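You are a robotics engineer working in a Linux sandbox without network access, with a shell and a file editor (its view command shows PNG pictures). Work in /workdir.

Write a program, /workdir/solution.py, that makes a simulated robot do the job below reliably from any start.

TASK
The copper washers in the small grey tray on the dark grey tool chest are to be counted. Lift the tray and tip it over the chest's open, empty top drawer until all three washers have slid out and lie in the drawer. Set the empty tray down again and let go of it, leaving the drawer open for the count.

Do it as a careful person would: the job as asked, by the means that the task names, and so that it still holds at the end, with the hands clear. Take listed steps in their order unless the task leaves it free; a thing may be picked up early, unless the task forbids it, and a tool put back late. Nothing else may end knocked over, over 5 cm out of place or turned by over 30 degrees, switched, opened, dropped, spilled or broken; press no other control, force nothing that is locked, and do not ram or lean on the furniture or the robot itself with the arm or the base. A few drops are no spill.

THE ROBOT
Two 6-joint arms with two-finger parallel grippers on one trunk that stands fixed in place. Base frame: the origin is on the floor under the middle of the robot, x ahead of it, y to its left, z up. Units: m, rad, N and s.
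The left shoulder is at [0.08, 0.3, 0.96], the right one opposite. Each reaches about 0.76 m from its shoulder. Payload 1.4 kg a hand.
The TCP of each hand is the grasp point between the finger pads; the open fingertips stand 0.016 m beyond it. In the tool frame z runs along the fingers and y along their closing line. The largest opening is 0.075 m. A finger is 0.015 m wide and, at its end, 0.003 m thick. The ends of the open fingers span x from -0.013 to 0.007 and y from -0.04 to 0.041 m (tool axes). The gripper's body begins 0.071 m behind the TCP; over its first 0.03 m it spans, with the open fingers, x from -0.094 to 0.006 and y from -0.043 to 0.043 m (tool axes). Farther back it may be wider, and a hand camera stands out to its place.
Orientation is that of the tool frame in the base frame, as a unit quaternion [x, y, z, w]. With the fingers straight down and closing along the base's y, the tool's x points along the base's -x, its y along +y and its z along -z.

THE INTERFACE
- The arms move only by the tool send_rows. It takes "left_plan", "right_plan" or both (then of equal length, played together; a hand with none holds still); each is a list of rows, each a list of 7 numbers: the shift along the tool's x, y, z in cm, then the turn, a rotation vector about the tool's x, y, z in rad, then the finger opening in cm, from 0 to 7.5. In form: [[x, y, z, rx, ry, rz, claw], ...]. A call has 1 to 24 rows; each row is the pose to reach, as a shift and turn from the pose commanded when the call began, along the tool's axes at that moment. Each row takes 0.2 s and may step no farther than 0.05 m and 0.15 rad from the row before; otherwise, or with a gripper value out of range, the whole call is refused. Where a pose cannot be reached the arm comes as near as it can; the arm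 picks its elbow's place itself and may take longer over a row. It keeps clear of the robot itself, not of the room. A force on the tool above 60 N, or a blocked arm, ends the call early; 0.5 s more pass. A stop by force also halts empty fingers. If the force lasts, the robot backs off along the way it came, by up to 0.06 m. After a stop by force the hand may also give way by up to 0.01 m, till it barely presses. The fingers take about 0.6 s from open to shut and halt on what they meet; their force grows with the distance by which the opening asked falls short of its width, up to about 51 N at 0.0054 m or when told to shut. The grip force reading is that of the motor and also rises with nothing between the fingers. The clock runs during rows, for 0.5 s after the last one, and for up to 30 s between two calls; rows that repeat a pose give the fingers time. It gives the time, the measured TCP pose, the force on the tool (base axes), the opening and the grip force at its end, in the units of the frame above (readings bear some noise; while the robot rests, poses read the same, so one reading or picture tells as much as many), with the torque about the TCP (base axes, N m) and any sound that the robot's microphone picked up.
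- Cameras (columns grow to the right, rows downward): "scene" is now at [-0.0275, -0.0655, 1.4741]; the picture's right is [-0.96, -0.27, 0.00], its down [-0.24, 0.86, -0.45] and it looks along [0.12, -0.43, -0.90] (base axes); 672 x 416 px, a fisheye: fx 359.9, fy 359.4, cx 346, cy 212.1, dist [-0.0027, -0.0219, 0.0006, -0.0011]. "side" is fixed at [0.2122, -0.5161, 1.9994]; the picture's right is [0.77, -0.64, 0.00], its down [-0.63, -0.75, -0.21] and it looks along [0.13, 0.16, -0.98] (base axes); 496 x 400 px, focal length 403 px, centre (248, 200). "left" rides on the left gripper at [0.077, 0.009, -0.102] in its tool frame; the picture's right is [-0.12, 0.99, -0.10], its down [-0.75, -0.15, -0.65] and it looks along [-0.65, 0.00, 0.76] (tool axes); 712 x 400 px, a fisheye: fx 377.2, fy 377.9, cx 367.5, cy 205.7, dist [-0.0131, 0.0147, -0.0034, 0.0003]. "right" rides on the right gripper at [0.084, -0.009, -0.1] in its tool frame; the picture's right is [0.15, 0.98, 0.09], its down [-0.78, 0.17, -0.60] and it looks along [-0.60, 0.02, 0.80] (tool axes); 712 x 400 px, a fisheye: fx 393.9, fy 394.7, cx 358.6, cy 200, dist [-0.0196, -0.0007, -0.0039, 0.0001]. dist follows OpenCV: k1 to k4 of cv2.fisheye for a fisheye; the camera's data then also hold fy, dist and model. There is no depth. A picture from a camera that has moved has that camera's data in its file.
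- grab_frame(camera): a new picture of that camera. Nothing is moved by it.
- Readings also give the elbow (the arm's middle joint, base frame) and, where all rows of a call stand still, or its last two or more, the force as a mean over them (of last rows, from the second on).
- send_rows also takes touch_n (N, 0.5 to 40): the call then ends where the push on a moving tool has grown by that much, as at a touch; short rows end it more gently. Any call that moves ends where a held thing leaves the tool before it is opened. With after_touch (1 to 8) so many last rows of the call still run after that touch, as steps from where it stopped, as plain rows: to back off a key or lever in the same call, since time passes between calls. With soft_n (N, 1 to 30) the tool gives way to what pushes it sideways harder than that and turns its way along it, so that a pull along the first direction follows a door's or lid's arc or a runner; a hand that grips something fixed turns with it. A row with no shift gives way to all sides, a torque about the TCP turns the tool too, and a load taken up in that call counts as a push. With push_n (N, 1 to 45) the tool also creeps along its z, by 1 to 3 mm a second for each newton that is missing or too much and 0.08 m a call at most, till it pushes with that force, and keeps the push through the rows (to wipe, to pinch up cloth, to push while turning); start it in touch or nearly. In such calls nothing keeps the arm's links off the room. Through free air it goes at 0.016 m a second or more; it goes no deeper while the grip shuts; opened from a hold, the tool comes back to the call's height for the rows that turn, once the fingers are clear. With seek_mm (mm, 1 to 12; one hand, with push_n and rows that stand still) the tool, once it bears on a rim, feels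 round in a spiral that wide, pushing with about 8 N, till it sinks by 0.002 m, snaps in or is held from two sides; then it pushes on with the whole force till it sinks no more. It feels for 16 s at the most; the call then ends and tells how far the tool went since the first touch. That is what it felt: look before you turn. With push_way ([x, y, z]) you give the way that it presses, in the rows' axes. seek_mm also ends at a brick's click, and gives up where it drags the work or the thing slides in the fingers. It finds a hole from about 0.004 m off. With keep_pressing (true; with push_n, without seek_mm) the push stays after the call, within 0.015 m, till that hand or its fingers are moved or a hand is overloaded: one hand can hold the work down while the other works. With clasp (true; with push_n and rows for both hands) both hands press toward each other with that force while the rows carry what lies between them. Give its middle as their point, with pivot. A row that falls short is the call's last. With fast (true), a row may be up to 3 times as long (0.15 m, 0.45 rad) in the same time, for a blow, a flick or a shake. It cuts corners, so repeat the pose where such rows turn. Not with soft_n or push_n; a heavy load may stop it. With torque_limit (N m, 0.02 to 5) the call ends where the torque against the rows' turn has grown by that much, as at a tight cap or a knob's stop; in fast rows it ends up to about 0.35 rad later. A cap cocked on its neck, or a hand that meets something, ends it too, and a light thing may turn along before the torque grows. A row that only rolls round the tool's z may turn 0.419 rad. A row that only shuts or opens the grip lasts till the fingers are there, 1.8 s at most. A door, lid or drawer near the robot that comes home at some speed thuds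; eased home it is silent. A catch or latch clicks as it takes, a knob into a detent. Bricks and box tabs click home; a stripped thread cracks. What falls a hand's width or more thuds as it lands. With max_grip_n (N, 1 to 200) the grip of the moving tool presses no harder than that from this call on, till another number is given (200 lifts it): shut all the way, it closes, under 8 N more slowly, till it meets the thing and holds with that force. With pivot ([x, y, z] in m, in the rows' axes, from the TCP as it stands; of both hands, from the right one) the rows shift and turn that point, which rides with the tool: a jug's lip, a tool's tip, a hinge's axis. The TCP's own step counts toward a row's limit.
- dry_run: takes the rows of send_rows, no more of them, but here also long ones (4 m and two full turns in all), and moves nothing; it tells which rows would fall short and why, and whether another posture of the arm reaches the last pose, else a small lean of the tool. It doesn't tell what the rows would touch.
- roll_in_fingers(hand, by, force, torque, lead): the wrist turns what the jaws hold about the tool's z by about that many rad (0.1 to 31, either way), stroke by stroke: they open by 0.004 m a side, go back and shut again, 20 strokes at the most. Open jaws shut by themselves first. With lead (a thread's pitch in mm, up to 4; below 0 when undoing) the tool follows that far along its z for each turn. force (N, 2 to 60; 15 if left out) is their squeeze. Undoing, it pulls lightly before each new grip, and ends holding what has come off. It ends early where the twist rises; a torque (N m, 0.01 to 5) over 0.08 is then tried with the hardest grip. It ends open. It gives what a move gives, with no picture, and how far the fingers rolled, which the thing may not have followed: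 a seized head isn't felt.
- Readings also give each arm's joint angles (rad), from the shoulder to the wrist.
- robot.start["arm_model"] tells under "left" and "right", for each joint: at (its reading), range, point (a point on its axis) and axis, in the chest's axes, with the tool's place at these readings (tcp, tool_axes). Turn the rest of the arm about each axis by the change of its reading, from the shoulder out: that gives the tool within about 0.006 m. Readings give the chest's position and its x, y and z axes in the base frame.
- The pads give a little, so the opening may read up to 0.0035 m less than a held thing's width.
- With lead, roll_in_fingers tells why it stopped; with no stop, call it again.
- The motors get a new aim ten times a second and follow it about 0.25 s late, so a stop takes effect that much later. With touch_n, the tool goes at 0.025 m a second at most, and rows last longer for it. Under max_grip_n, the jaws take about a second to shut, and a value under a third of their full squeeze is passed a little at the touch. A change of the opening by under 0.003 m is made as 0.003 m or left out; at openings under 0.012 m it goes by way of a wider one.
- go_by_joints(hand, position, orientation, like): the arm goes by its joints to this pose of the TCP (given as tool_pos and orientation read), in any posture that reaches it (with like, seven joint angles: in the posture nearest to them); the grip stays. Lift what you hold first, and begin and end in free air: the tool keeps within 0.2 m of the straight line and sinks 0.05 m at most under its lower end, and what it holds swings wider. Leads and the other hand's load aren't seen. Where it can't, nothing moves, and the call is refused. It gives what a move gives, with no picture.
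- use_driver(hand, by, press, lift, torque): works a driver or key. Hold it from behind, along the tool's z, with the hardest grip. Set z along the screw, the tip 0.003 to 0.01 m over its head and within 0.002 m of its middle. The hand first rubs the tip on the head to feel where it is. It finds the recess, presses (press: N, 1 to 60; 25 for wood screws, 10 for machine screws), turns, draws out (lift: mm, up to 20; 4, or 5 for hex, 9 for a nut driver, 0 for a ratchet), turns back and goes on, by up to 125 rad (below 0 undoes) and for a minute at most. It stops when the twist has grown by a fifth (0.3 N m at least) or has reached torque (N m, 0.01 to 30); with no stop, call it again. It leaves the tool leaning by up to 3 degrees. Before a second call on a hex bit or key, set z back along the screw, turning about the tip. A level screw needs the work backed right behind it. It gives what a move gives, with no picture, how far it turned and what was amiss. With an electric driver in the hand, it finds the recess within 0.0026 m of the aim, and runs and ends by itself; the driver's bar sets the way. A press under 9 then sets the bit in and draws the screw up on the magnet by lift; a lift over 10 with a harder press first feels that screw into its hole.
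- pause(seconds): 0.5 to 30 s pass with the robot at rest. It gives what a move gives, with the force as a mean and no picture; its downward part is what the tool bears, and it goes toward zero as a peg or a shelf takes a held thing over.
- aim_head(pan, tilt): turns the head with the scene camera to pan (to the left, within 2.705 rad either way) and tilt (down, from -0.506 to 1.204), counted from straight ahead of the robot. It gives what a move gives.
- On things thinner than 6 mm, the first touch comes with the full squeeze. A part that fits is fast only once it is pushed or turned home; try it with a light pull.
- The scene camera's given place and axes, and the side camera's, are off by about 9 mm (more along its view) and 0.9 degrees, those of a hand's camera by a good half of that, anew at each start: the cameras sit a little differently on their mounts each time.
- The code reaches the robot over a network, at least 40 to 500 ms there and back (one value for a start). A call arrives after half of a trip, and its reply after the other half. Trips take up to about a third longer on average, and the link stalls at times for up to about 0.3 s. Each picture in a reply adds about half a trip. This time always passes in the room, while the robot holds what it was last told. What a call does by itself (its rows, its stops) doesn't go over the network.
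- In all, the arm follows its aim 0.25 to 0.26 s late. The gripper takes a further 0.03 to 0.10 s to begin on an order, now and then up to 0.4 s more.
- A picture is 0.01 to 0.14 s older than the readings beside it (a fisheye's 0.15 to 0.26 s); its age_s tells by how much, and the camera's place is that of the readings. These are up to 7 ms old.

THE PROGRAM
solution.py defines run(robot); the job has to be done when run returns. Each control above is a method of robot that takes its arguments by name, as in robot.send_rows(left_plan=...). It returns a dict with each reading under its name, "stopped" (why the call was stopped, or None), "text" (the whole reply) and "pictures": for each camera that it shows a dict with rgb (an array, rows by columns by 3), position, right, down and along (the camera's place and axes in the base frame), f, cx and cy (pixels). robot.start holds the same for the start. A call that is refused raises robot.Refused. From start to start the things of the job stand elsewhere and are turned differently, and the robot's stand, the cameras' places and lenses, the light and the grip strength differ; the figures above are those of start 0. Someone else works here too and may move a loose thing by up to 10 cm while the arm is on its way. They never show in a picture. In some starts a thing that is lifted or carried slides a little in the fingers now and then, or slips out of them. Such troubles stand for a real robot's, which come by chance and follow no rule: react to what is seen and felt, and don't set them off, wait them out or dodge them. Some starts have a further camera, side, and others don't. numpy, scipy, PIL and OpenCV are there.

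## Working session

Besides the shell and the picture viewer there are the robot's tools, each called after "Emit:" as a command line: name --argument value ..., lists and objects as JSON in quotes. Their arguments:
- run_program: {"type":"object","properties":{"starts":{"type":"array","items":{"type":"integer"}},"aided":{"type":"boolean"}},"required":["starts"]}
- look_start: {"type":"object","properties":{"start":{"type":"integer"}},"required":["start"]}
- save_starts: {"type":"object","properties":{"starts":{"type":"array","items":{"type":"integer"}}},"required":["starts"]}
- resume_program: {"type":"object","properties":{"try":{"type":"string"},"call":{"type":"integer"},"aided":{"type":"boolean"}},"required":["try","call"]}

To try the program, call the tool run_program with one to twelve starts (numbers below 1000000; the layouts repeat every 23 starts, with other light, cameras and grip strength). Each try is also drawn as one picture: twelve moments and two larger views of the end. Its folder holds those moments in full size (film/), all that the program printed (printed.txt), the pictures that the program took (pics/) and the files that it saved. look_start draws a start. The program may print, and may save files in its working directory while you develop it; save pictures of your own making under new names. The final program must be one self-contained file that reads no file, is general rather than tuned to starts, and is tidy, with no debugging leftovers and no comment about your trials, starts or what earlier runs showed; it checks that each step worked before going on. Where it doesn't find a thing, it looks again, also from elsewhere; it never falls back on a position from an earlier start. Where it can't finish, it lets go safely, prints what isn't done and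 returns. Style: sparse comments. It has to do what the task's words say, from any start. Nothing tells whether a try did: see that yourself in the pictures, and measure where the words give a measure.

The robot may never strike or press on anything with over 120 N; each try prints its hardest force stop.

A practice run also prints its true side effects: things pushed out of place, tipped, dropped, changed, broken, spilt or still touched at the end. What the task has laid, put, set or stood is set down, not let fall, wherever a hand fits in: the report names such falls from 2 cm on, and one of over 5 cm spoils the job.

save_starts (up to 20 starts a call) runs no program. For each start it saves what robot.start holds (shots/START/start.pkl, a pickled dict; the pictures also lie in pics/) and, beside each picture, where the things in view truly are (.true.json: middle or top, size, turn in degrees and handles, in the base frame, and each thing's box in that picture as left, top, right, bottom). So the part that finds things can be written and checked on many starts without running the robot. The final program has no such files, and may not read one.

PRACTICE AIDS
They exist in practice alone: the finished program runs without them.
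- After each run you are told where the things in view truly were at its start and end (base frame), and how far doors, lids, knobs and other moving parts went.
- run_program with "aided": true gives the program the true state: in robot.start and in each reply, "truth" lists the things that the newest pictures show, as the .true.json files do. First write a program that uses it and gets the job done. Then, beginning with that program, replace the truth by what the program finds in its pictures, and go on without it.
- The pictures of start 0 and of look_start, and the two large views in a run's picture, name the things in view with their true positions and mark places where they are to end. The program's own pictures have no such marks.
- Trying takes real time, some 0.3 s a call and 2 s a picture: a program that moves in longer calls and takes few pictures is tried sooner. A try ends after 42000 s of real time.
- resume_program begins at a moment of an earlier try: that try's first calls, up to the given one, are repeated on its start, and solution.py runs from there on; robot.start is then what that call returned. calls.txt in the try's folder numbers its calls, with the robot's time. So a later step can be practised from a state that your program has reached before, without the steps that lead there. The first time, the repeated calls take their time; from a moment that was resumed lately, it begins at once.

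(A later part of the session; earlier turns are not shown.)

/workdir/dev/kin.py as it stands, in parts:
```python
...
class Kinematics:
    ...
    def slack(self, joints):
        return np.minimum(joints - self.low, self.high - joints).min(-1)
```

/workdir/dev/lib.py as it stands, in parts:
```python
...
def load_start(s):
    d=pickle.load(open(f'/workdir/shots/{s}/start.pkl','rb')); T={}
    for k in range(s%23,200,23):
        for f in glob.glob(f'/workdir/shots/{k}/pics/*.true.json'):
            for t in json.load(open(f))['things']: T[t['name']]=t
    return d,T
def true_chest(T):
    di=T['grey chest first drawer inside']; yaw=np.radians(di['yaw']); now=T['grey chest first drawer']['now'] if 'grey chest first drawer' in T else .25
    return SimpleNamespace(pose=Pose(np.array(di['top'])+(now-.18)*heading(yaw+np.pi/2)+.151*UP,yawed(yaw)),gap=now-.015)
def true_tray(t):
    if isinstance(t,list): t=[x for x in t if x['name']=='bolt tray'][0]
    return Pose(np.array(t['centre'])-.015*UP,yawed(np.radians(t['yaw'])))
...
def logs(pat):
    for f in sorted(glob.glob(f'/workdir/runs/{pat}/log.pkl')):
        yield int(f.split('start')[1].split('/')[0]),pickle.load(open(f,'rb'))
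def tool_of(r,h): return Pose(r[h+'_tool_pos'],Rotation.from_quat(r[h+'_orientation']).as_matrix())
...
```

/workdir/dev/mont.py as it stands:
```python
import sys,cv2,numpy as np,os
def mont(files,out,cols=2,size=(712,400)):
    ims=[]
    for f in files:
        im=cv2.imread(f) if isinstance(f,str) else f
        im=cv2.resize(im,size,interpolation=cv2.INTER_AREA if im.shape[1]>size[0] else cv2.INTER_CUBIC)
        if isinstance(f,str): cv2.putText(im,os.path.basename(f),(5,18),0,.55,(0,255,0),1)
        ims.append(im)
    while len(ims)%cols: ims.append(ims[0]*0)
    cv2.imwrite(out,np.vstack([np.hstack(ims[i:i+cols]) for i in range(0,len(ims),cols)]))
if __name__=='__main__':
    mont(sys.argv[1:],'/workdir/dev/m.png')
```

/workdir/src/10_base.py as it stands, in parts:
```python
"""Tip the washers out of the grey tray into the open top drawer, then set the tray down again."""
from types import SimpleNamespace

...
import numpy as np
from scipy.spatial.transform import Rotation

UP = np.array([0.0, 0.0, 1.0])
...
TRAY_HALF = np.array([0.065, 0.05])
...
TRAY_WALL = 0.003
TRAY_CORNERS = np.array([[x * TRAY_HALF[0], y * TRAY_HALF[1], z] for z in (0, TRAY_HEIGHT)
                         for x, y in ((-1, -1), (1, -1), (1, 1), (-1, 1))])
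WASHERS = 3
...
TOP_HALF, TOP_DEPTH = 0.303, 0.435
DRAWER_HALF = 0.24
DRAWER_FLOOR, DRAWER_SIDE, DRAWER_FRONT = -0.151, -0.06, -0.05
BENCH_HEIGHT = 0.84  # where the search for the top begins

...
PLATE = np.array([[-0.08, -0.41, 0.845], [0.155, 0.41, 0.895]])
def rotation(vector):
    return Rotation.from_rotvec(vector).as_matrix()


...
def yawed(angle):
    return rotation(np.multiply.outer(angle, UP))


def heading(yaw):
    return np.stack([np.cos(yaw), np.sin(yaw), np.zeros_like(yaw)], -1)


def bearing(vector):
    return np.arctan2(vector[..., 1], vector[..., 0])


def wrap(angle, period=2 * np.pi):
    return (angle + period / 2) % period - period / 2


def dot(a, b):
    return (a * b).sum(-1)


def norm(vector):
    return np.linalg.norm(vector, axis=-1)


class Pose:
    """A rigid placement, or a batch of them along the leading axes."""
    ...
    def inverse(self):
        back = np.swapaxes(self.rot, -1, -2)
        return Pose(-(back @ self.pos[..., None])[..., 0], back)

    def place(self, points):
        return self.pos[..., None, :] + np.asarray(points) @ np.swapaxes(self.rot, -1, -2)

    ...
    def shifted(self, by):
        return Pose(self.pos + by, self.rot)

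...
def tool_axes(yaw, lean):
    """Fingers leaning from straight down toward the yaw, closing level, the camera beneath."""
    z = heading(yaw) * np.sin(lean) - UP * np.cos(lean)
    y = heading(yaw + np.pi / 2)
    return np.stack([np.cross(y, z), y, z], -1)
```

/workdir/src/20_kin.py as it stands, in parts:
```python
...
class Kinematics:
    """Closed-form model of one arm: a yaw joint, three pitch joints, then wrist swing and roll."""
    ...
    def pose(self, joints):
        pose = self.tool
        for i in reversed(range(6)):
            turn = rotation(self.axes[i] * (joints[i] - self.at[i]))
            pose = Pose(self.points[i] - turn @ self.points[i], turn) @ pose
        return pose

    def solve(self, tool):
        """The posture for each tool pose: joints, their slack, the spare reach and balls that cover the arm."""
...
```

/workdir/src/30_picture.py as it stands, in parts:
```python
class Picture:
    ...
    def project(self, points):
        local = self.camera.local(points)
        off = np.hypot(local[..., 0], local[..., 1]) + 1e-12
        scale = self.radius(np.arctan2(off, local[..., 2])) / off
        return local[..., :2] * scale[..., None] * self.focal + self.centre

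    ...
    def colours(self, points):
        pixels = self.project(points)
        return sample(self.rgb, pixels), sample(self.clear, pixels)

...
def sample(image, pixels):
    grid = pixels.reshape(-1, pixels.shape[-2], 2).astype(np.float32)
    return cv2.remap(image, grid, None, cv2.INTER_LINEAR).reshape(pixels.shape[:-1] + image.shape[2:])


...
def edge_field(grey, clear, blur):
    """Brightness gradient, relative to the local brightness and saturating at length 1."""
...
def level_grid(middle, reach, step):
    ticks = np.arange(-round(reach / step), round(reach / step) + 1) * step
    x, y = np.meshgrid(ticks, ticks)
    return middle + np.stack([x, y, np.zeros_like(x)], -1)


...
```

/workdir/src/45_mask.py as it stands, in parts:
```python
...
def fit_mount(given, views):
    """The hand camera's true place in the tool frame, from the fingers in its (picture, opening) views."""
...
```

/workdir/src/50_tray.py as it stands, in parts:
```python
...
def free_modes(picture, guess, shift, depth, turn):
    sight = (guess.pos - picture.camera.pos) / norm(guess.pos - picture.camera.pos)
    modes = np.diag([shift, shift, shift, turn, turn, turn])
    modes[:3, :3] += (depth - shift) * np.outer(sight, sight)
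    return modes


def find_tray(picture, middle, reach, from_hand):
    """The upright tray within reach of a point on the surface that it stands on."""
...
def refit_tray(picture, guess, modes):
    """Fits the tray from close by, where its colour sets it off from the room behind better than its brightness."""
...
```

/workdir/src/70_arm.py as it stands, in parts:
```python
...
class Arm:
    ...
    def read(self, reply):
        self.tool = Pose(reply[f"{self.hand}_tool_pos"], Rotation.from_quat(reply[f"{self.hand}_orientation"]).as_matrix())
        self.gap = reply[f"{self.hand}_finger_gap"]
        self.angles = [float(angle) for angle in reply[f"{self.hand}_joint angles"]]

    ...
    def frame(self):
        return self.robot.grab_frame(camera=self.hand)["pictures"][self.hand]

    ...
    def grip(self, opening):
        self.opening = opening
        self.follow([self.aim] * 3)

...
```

View /workdir/dev/m.png

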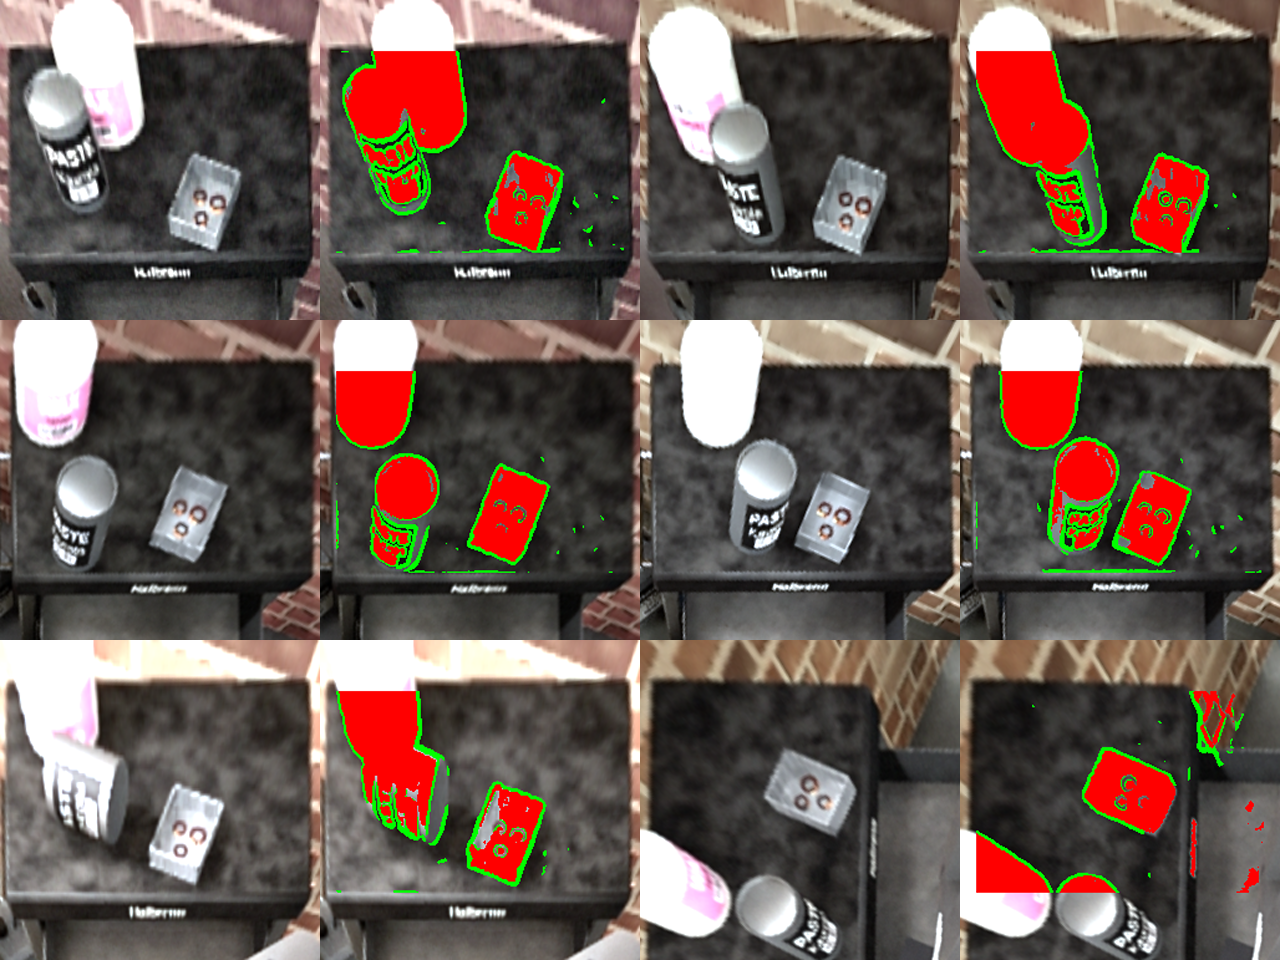

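```bash
cd /workdir; cat > src/55_things.py <<'E'
def tray_mask(picture, tray):
    mask = np.zeros_like(picture.clear)
    corners = np.round(picture.project(tray.place(TRAY_CORNERS))).astype(np.int32)
    return cv2.fillConvexPoly(mask, cv2.convexHull(corners), 1.0)


def find_clutter(picture, top, tray):
    """Where other things stand on the top, as points in the chest frame."""
    points = level_grid(np.array([0, TOP_DEPTH / 2, 0]), TOP_HALF + 0.03, 0.0025)
    inside = np.all(np.abs(points[..., :2] - [0, TOP_DEPTH / 2]) < [TOP_HALF - 0.025, TOP_DEPTH / 2 - 0.025], -1)
    rgb, clear = picture.colours(top.place(points))
    light = rgb.max(-1)
    own = cv2.dilate(sample(tray_mask(picture, tray), picture.project(top.place(points))), np.ones((11, 11)))
    marked = (light > 2 * np.median(light[inside]) + 10) | (norm(edge_field(light, clear, 1.0)) > 0.75)
    marked = (marked & inside & (clear > 0.5) & (own == 0)).astype(np.uint8)
    marked = cv2.morphologyEx(marked, cv2.MORPH_CLOSE, np.ones((9, 9)))
    marked = cv2.morphologyEx(marked, cv2.MORPH_OPEN, cv2.getStructuringElement(cv2.MORPH_ELLIPSE, (17, 17)))
    return points[::3, ::3][marked[::3, ::3] > 0]


def find_washers(picture, floor, half):
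    """The copper rings on a rectangle of floor, as points in its frame."""
    step = 0.0015
    points = level_grid(0.003 * UP, max(half) + 0.02, step)
    inside = np.all(np.abs(points[..., :2]) < half, -1)
    rgb, clear = picture.colours(floor.place(points))
    warmth = np.log((rgb[..., 0] + 15) / (rgb[..., 2] + 15))
    copper = np.clip((warmth - np.median(warmth[inside]) - 0.05) / 0.15, 0, 1) * clear * inside
    radius = norm(level_grid(np.zeros(3), 0.018, step))
    ring = ((radius > 0.0095) & (radius < 0.0165)).astype(np.float32)
    found = []
    while len(found) < WASHERS:
        cover = cv2.filter2D(copper, -1, ring / ring.sum())
        row, column = np.unravel_index(cover.argmax(), cover.shape)
        if cover[row, column] < 0.22:
            break
        found.append(points[row, column])
        cv2.circle(copper, (int(column), int(row)), round(0.0205 / step), 0.0, -1)
    return found


def washers_in_tray(picture, tray):
    return len(find_washers(picture, tray.shifted(0.004 * UP), TRAY_HALF - TRAY_WALL))
E
cat > src/60_plan.py <<'E'
TRAY_POINTS = np.array(list(product((-1, 0, 1), (-1, 0, 1), (0, 1)))) * TRAY_CORNERS[6]
TIPS = np.radians([15, 30, 50, 70, 88, 100, 108, 116, 124])


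def box_distance(points, low, high):
    beyond = np.maximum(np.subtract(low, points), np.subtract(points, high))
    return norm(np.maximum(beyond, 0)) + np.minimum(beyond.max(-1), 0)


def shortfall(value, wanted, unit):
    return (np.maximum(wanted - value, 0) / unit) ** 2


def stacked(poses):
    return Pose([pose.pos for pose in poses], [pose.rot for pose in poses])


class Planner:
    """Chooses poses for one arm that it can reach and that keep it clear of the chest and what stands on it."""

    def __init__(self, model, top, gap, clutter):
        self.model, self.top, self.gap = model, top, gap
        free = np.ones((200, 200), np.uint8)
        free[self.cell(clutter)] = 0
        self.free = 0.01 * cv2.distanceTransform(free, cv2.DIST_L2, 5)

    @staticmethod
    def cell(local):
        return tuple(np.clip(np.round(100 * local[..., i]).astype(int) + 100, 0, 199) for i in range(2))

    def from_clutter(self, points):
        local = self.top.local(points)
        return np.hypot(self.free[self.cell(local)], np.maximum(local[..., 2] - CLUTTER_HEIGHT, 0))

    def from_walls(self, points):
        local = self.top.local(points)
        local[..., 0] = np.abs(local[..., 0])
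        return np.min([
            box_distance(local, (-1, 0, -1), (TOP_HALF, 1, 0)),
            box_distance(local, (DRAWER_HALF, -self.gap, -1), (DRAWER_HALF + 0.01, 1, DRAWER_SIDE)),
            box_distance(local, (-1, -self.gap - 0.055, -1), (DRAWER_HALF + 0.01, -self.gap, DRAWER_FRONT)),
            box_distance(points, *PLATE), box_distance(points - self.model.base, (-0.05, -0.05, -0.1), (0.06, 0.05, 0.05))], 0)

    def room(self, posture):
        above_floor = posture.balls[..., 2] - self.top.pos[2] - DRAWER_FLOOR
        gaps = np.min([self.from_walls(posture.balls), self.from_clutter(posture.balls), above_floor], 0)
        return (gaps - posture.radii).min(-1)

    def strain(self, posture, margin):
        return (shortfall(self.room(posture), margin, margin / 4) + shortfall(posture.slack, 0.25, 0.07)
                + shortfall(posture.spare, 0.02, 0.005))

    def viewpoint(self, point):
        """A tool pose, well above the top, whose camera has the point in the open part of its picture."""
        swivel, lean, height = np.array(list(product(np.linspace(-0.9, 0.9, 7), np.linspace(-0.2, 0.8, 11), (0.15, 0.19)))).T
        yaw = bearing(point - self.model.base) + swivel
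        axes = tool_axes(yaw, lean)
        sight, camera = tool_axes(yaw, lean + 0.37)[..., 2], axes @ self.model.camera
        distance = (point[2] - self.top.pos[2] - height - camera[:, 2]) / sight[:, 2]
        tools = Pose(point - distance[:, None] * sight - camera, axes)
        return tools[np.argmin(self.strain(self.model.solve(tools), 0.04) + swivel ** 2 + (lean - 0.5) ** 2 + 3 * distance)]

    def grasp(self, tray, failed):
        """The tool's pose in the tray frame, pinching a wall near a corner, leaning as far as there is room."""
        grips, costs = [], []
        for quarter, side, lean in product(range(4), (-1, 1), np.radians(np.arange(0, 71, 5))):
            along, across = np.roll(TRAY_HALF, quarter)
            inset = max(0.03, 0.003 + 0.017 * np.tan(lean))
            pinch = Pose([inset - along, side * (across - TRAY_WALL / 2), 0.022], tool_axes(0.0, lean))
            grips.append(Pose(np.zeros(3), yawed(quarter * np.pi / 2)) @ pinch)
            costs.append(((lean - 1.03) / 0.25) ** 2 + quarter % 2 + 3 * sum(norm(grips[-1].pos - grip.pos) < 0.02 for grip in failed))
        tools = tray @ stacked(grips)
        postures = [self.model.solve(tools.shifted(share * self.way_up(tools))) for share in (0, 0.25, 0.5, 0.75, 1)]
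        strain = np.max([self.strain(posture, 0.025) for posture in postures], 0)
        crowding = shortfall((self.from_clutter(postures[0].balls) - postures[0].radii).min(-1), 0.08, 0.03)
        best = np.argmin(strain + crowding + costs)
        return SimpleNamespace(grip=grips[best], strain=strain[best], cost=strain[best] + costs[best])

    def way_up(self, tool):
        rise = np.maximum(self.top.pos[2] + 0.1 - tool.pos[..., 2:], 0)
        return rise * UP - 0.015 * heading(bearing(tool.pos - self.model.base))

    def way_out(self, tray, grip):
        """Two tool poses: the tray just lifted off the top, and carried straight from there to over the drawer."""
        lift, sideways, depth = np.array(list(product((0.04, CLUTTER_HEIGHT + 0.04), np.linspace(-0.12, 0.12, 9), (0.07, 0.1)))).T
        x, y, _ = self.top.local(tray.pos)
        moves = np.stack([sideways, -y - depth, np.full_like(lift, 0.015)], -1) @ self.top.rot.T
        path = tray.pos + lift[:, None] * UP + np.multiply.outer(np.linspace(0, 1, 9), moves)
        trays = Pose(path, np.broadcast_to(tray.rot, (*path.shape, 3)))
        crowding = shortfall(self.from_clutter(trays.place(TRAY_POINTS)).min(-1), 0.045, 0.012)
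        cost = (crowding + self.strain(self.model.solve(trays @ grip), 0.03)).mean(0)
        best = np.argmin(cost + 25 * lift + (sideways / 0.1) ** 2 + shortfall(0.12, np.abs(x + sideways), 0.03))
        return trays[0, best] @ grip, trays[-1, best] @ grip

    def pour(self, start, grip, tips):
        """Tool poses that tip the tray over its far corner, low in the drawer, with little turning of the joints."""
        random = np.random.default_rng(0)
        across = -np.sign(grip.pos @ grip.rot[:, 1]) * np.round(grip.rot[:, 1])
        ahead = np.round(np.cross(grip.rot[:, 1], UP))
        lip = (ahead + across + UP) * TRAY_CORNERS[6]
        # A stage is the tray's yaw, the slant of its tipping from ahead to across, and the lip's place in the chest frame.
        low = np.array([-np.inf, 0.1, -0.16, 0.055 - self.gap, DRAWER_FLOOR + 0.04])
        high = np.array([np.inf, np.pi / 2, 0.16, -0.05, 0.1])

        def rate(stages, tip):
            down = np.outer(np.cos(stages[:, 1]), ahead) + np.outer(np.sin(stages[:, 1]), across)
            trays = self.top @ Pose(stages[:, 2:], yawed(stages[:, 0]) @ rotation(tip * np.cross(UP, down))) @ Pose(-lip)
            posture, points = self.model.solve(trays @ grip), trays.place(TRAY_POINTS)
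            room = np.minimum(self.from_walls(points), self.from_clutter(points)).min(-1)
            strain = self.strain(posture, 0.04) + shortfall(room, 0.04, 0.01)
            fall = ((stages[:, 4] - low[4]) / 0.015) ** 2 * (tip > 1.4)
            return SimpleNamespace(stages=stages, tools=trays @ grip, joints=posture.joints, strain=strain, cost=strain + fall)

        pools = [rate(random.uniform([-np.pi, *low[1:]], [np.pi, *high[1:4], low[4] + 0.07 if tip > 1.4 else high[4]],
                                     (5000, 5)), tip) for tip in tips]
        pools = [pool.stages[np.argsort(pool.cost)[:400]] for pool in pools]
        for turn in range(15):
            pools = [rate(stages, tip) for stages, tip in zip(pools, tips)]
            chosen = list(zip(pools, cheapest_path(self.model.solve(start).joints, pools)))
            changes = np.vstack([np.zeros(5), random.normal(size=(250, 5)) * [0.3, 0.3, 0.04, 0.03, 0.02] * 0.82 ** turn])
            pools = [np.clip(pool.stages[i] + changes, low, high) for pool, i in chosen]
        return SimpleNamespace(tools=[pool.tools[i] for pool, i in chosen], strain=max(pool.strain[i] for pool, i in chosen))

    def showing(self, start, grip, eye):
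        """A tool pose near the start that holds the tray level over the drawer, in plain view of the eye."""
        random = np.random.default_rng(0)
        places = random.uniform([-0.15, 0.08 - self.gap, 0.05], [0.15, -0.07, 0.1], (2000, 3))
        trays = Pose(self.top.place(places), yawed(random.uniform(-1.5, 1.5, 2000)) @ (start @ grip.inverse()).rot)
        posture = self.model.solve(trays @ grip)
        sight = (trays.pos - eye) / norm(trays.pos - eye)[:, None]
        aside = (norm(np.cross(posture.balls - eye, sight[:, None])) - posture.radii) / norm(posture.balls - eye)
        travel = posture.joints - self.model.solve(start).joints
        crowding = shortfall(self.from_clutter(trays.place(TRAY_POINTS)).min(-1), 0.05, 0.01)
        return (trays @ grip)[np.argmin(self.strain(posture, 0.04) + crowding + dot(travel, travel)
                                        + shortfall(aside.min(-1), 0.07, 0.025))]


def cheapest_path(joints, pools):
    """One choice from each pool, so that their costs and the joints' travel from each to the next are least."""
    totals, before, links = np.zeros(1), joints[None], []
    for pool in pools:
        sums = totals + 3 * cdist(pool.joints, before, "sqeuclidean")
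        links.append(sums.argmin(1))
        totals, before = sums.min(1) + pool.cost, pool.joints
    path = [totals.argmin()]
    for link in links[:0:-1]:
        path.insert(0, link[path[0]])
    return path
E
python - <<'E'
p='/workdir/src/10_base.py'; s=open(p).read()
s=s.replace("from types import","from itertools import product\nfrom types import").replace("from scipy.spatial.transform","from scipy.spatial.distance import cdist\nfrom scipy.spatial.transform")
s=s.replace("z = heading(yaw) * np.sin(lean) - UP * np.cos(lean)","z = heading(yaw) * np.sin(lean)[..., None] - UP * np.cos(lean)[..., None]")
s=s.replace("BENCH_HEIGHT =","CLUTTER_HEIGHT = 0.125\nBENCH_HEIGHT =")
open(p,'w').write(s)
E
cd dev; cat > t_plan.py <<'E'
from lib import *
def clutter(T,c):
    g=level_grid(np.array([0,.2,0]),.3,.0075).reshape(-1,3); tray=c.local(true_tray(T['bolt tray']).pos)
    tin=c.local(np.array(T['paste tin']['centre'])) if 'paste tin' in T else tray+[-.17,0,0]
    return g[(norm((g-tin)[:,:2])<.05)|(norm(g-[-.17,.31,0])<.07)]
def dense(P,k,grip,tools):
    Q=[k.solve(t).joints for t in tools]; ts=stacked([k.pose(q) for a,b in zip(Q,Q[1:]) for q in np.linspace(a,b,6)])
    post=k.solve(ts); pts=(ts@grip.inverse()).place(TRAY_POINTS)
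    return np.array([P.room(post).min(),np.minimum(P.from_walls(pts),P.from_clutter(pts)).min(),post.slack.min(),np.abs(np.diff(Q,axis=0)).max(1).sum()])
if __name__=='__main__':
  for s in range(23):
    d,T=load_start(s); c=true_chest(T); tray=true_tray(T['bolt tray']); t=time.time()
    Ps=[Planner(Kinematics(d,h),c.pose,c.gap,clutter(T,c.pose)) for h in('left','right')]
    G=[P.grasp(tray,[]) for P in Ps]; i=np.argmin([g.cost for g in G]); P,g=Ps[i],G[i]; k=P.model
    v=P.viewpoint(tray.pos); up,out=P.way_out(tray,g.grip); po=P.pour(out,g.grip,TIPS); eye=np.array(d['pictures']['scene']['position']); sh=P.showing(out,g.grip,eye)
    post=k.solve(sh); sight=(sh@g.grip.inverse()).pos-eye; sight/=norm(sight); aside=((norm(np.cross(post.balls-eye,sight))-post.radii)/norm(post.balls-eye)).min()
    print(s,'LR'[i],g.grip.pos[:2],round(180-np.degrees(g.grip.tilt)),np.round([g.strain,G[1-i].cost],1),'view',round(180-np.degrees(v.tilt)),P.strain(k.solve(v),.04).round(1),'out',(out.pos-(tray@g.grip).pos)@c.pose.rot,'pour',po.strain.round(1),dense(P,k,g.grip,[out,*po.tools]),'show',aside.round(2),dense(P,k,g.grip,[out,sh]),round(time.time()-t,1))
E
python t_plan.py
```

```text
0 R [-0.033 -0.049] 60 [   0.  5203.3] view 23 0.0 out [ 0.    -0.158  0.055] pour 0.0 [0.037 0.028 0.326 1.54 ] show 0.06 [0.049 0.05  0.432 1.01 ] 1.4
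1 L [-0.033 -0.049] 60 [   0.  5262.5] view 23 0.0 out [ 0.    -0.165  0.055] pour 0.0 [0.05  0.024 0.323 1.371] show 0.04 [0.09  0.045 0.534 0.78 ] 1.4
2 R [-0.033 -0.049] 60 [ 0.  46.9] view 34 0.0 out [-0.    -0.166  0.055] pour 0.0 [0.044 0.028 0.362 1.678] show 0.07 [0.09  0.05  0.721 0.341] 1.4
3 L [-0.033 -0.049] 60 [0. 0.] view 34 0.0 out [-0.    -0.176  0.055] pour 0.3 [0.035 0.038 0.267 2.801] show 0.04 [0.044 0.055 0.671 0.425] 1.4
4 R [-0.033 -0.049] 60 [0.  0.1] view 34 0.0 out [-0.    -0.177  0.055] pour 0.0 [0.044 0.028 0.371 1.741] show 0.07 [0.09  0.055 0.725 0.297] 1.4
5 R [-0.033 -0.049] 60 [ 0.  23.1] view 34 0.0 out [-0.    -0.149  0.055] pour 0.0 [0.047 0.027 0.39  1.766] show 0.07 [0.09  0.055 0.873 0.201] 1.4
6 R [-0.033 -0.049] 60 [   0.  7069.2] view 29 0.0 out [-0.    -0.181  0.055] pour 0.0 [0.038 0.03  0.315 1.325] show 0.05 [0.072 0.048 0.594 1.141] 1.4
7 L [-0.033 -0.049] 60 [   0.  5905.7] view 23 0.0 out [-0.    -0.174  0.055] pour 0.0 [0.04  0.031 0.329 1.534] show 0.05 [0.065 0.048 0.39  1.042] 1.5
8 L [-0.033 -0.049] 60 [   0.  3588.5] view 17 0.0 out [-0.    -0.168  0.055] pour 0.1 [0.037 0.039 0.261 3.093] show 0.06 [0.092 0.055 0.526 0.222] 1.4
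9 L [-0.033 -0.049] 60 [   0.  4545.1] view 23 0.0 out [ 0.    -0.169  0.055] pour 0.0 [0.039 0.024 0.391 1.531] show 0.01 [0.045 0.055 0.459 0.522] 1.4
10 R [-0.033 -0.049] 60 [ 0.  11.6] view 34 0.0 out [-0.    -0.169  0.055] pour 0.0 [0.058 0.025 0.331 1.613] show 0.07 [0.09  0.055 0.76  0.479] 1.4
11 R [-0.026 -0.049] 65 [  0.  761.1] view 40 0.0 out [ 0.    -0.152  0.055] pour 4.0 [0.017 0.026 0.26  2.458] show 0.06 [0.078 0.043 0.582 1.177] 1.4
12 L [-0.033 -0.049] 60 [   0.  6573.1] view 29 0.0 out [ 0.    -0.179  0.055] pour 0.0 [0.048 0.024 0.306 1.329] show 0.04 [0.084 0.038 0.542 0.862] 1.4
13 R [-0.033 -0.049] 60 [0.  0.1] view 34 0.0 out [-0.    -0.15   0.055] pour 0.0 [0.04  0.029 0.367 1.813] show 0.06 [0.09  0.055 0.902 0.559] 1.4
14 L [-0.033 -0.049] 60 [   0.  6268.5] view 29 0.0 out [-0.    -0.168  0.055] pour 0.0 [0.04  0.029 0.312 1.329] show 0.05 [0.061 0.027 0.482 1.218] 1.4
15 R [-0.033 -0.049] 60 [ 0. 37.] view 29 0.0 out [-0.    -0.181  0.055] pour 0.0 [0.061 0.023 0.342 1.419] show 0.06 [0.09  0.055 0.56  0.375] 1.4
16 R [-0.033 -0.049] 60 [ 0.  34.7] view 29 0.0 out [ 0.    -0.175  0.055] pour 0.0 [0.062 0.025 0.29  1.331] show 0.06 [0.061 0.055 0.512 0.38 ] 1.4
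17 R [-0.033 -0.049] 60 [0.  0.7] view 34 0.0 out [ 0.    -0.158  0.055] pour 0.0 [0.05  0.032 0.334 1.539] show 0.07 [0.097 0.055 0.795 0.379] 1.4
18 L [-0.033 -0.049] 60 [0. 0.] view 29 0.0 out [ 0.    -0.157  0.055] pour 0.3 [0.036 0.031 0.226 1.98 ] show 0.04 [0.066 0.052 0.591 1.312] 1.4
19 R [-0.033 -0.049] 60 [ 0.  51.9] view 34 0.0 out [-0.    -0.154  0.055] pour 0.0 [0.066 0.024 0.32  1.46 ] show 0.07 [0.091 0.054 0.901 0.27 ] 1.4
20 L [-0.033 -0.049] 60 [   0.  4189.1] view 23 0.0 out [ 0.    -0.175  0.055] pour 0.0 [0.039 0.03  0.319 1.572] show 0.03 [0.025 0.055 0.35  0.369] 1.4
21 R [-0.033 -0.049] 60 [   0.  7293.1] view 29 0.0 out [ 0.    -0.182  0.055] pour 0.0 [0.04  0.024 0.326 1.308] show 0.06 [0.075 0.05  0.474 0.928] 1.4
22 R [-0.033 -0.049] 60 [0. 0.] view 34 0.0 out [ 0.    -0.162  0.055] pour 0.0 [0.051 0.026 0.378 1.739] show 0.07 [0.09  0.055 0.926 0.248] 1.4
```

```bash
cd /workdir; cat >> src/50_tray.py <<'E'


def held_modes(tool, tray, size):
    """How a pinched tray can have moved: along the pads and about their closing line, little else."""
    turns = tool.rot.T * np.array([[0.01], [0.06 * size], [0.01]])
    shifts = tool.rot.T * np.array([[0.005 * size], [0.001], [0.005 * size]])
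    return np.block([[shifts, 0 * shifts], [np.cross(turns, tray.pos - tool.pos), turns]])
E
cd dev; cat > t_f4.py <<'E'
from lib import *
for s,log in logs('008*'):
    d,T=load_start(s); h=log[0]['hand']; k=Kinematics(d,h)
    given=tool_of(d,h).inverse()@Picture(d['pictures'][h]).camera; views=[]; tray=None; line=[]; l2=[]
    for e in log:
        if e['cam']=='scene' or e['tag'] in('endfar',): continue
        gap=e['reply'][h+'_finger_gap']; tt=[x for x in e['truth'] if x['name']=='bolt tray'][0]
        if gap<.001: continue
        if e['tag'] in('far','above'): views.append((Picture(e['pic']),gap)); mount=fit_mount(given,views)
        pic=Picture(e['pic']); tool=pic.camera@given.inverse(); pic.camera=tool@mount
        if e['tag']=='far':
            t0=true_tray(tt); tray=find_tray(pic,t0.pos,.1,True)[0]
            if abs(wrap(tray.yaw-t0.yaw))>2: tray=tray@Pose(np.zeros(3),yawed(np.pi))
            w=tool.pos+tool.rot@k.wrist; lev=w+yawed(tray.yaw)@tray.rot.T@(tray.pos-w)
            line+=['lev',(1000*(lev-t0.pos)).round()]
        elif e['tag'] in('above','at'): tray=refit_tray(pic,tray,free_modes(pic,tray,.006,.006,.015))
        else:
            if e['tag']=='shut':
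                g=tray.inverse()@tool; lean=np.pi-g.tilt; hold=Pose([g.pos[0],-.0485,g.pos[2]],tool_axes(0.,lean)).inverse()
            tray=refit_tray(pic,tool@hold,held_modes(tool,tool@hold,1))
        hold=tool.inverse()@tray
        if e['tag'] in('far','lift','out','tipped'): line+=[e['tag'],(1000*(tray.place([[0,0,.015]])[0]-tt['centre'])).round()]
        if e['tag']!='far': l2+=[e['tag'],np.r_[1000*hold.inverse().pos,180-np.degrees(hold.tilt),100*tray.quality].round().astype(int)]
    print(s,*line); print('    ',*l2)
E
python t_f4.py
```

```text
0 lev [13. -1. -7.] far [  4.  14. -18.] lift [ 11.   1. -11.]
     above [-32 -61  84  62  60] at [-30 -62  33  63  60] shut [-31 -50  33  63  67] lift [-31 -50  33  63  75]
1 lev [-4.  3.  2.] far [1. 8. 6.] lift [ 2.  6. 11.] out [4. 6. 6.] tipped [-1.  3. -0.]
     above [-35 -49  65  60  64] at [-38 -50  17  57  72] shut [-35 -49  17  57  71] lift [-34 -49  18  57  80] out [-38 -49  17  58  71] tipped [-38 -49  20  59  75] back [-38 -49  21  62  66] down [-40 -49  19  58  75]
11 lev [-9. 11.  2.] far [13. 12. 21.] lift [21. -8. 21.] out [ 6.  5. 13.] tipped [-8.  3. -3.]
     above [-52 -51  45  57  78] at [-40 -44  20  59  77] shut [-40 -52  19  60  73] lift [-41 -52  20  60  78] out [-43 -51  20  60  65] tipped [-41 -51  23  62  73] back [-40 -51  22  62  61] down [-43 -52  22  62  75]
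2 lev [ 3. -2. -4.] far [ 6. 10.  0.] lift [ 9. -1.  4.] out [6. 0. 1.] tipped [  2.  -5. -13.]
     above [-35 -46  76  61  66] at [-47 -53  23  60  74] shut [-37 -51  24  60  60] lift [-37 -51  25  60  73] out [-36 -51  25  60  69] tipped [-35 -50  25  60  68] back [-36 -51  25  60  69] down [-37 -51  24  60  65]
20 lev [ 5. -6.  3.] far [-2. 13. 10.] lift [-3. 11. 17.]
     above [-39 -55  64  58  80] at [-32 -57  18  58  76] shut [-32 -49  17  58  80] lift [-33 -49  18  60  82]Traceback (most recent call last):
  File "/workdir/dev/t_f4.py", line 7, in <module>
    gap=e['reply'][h+'_finger_gap']; tt=[x for x in e['truth'] if x['name']=='bolt tray'][0]
                                        ~~~~~~~~~~~~~~~~~~~~~~~~~~~~~~~~~~~~~~~~~~~~~~~~~^^^
IndexError: list index out of range
```

```bash
cd /workdir/dev; sed -i "s/; tt=\[x for x in e\['truth'\] if x\['name'\]=='bolt tray'\]\[0\]/; tt=([x for x in e['truth'] if x['name']=='bolt tray']+[dict(centre=[0,0,0])])[0]/" t_f4.py; python t_f4.py | tail -6
```

```text
4 lev [-3. -3. -2.] far [ 2. 11.  5.] lift [4. 1. 9.] out [2. 2. 7.] tipped [ 463. -146.  793.]
     above [-33 -45  65  60  64] at [-37 -48  20  60  72] shut [-37 -50  20  60  74] lift [-35 -50  20  60  78] out [-35 -49  20  59  80] tipped [-34 -49  20  60  81]
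5 lev [ 7. 11.  1.] far [ 4.  1. -3.] lift [ 8.  2. -1.] out [ 5.  1. -4.] tipped [2. 3. 3.]
     above [-36 -50  73  61  60] at [-38 -51  25  61  58] shut [-38 -50  25  61  63] lift [-38 -50  25  61  66] out [-35 -50  25  60  64] tipped [-37 -50  27  63  71] back [-37 -51  27  63  64] down [-40 -51  27  67  64]
8 lev [-11.   2.   1.] far [-2. 24. 17.] lift [-5. 14. 14.] out [-3.  8.  5.] tipped [-5.  2.  3.]
     above [-40 -58  63  58  80] at [-42 -59  19  58  74] shut [-38 -48  17  56  74] lift [-39 -48  18  58  77] out [-37 -49  19  60  81] tipped [-36 -49  20  60  80] back [-37 -49  19  59  82] down [-39 -49  18  59  80]
```

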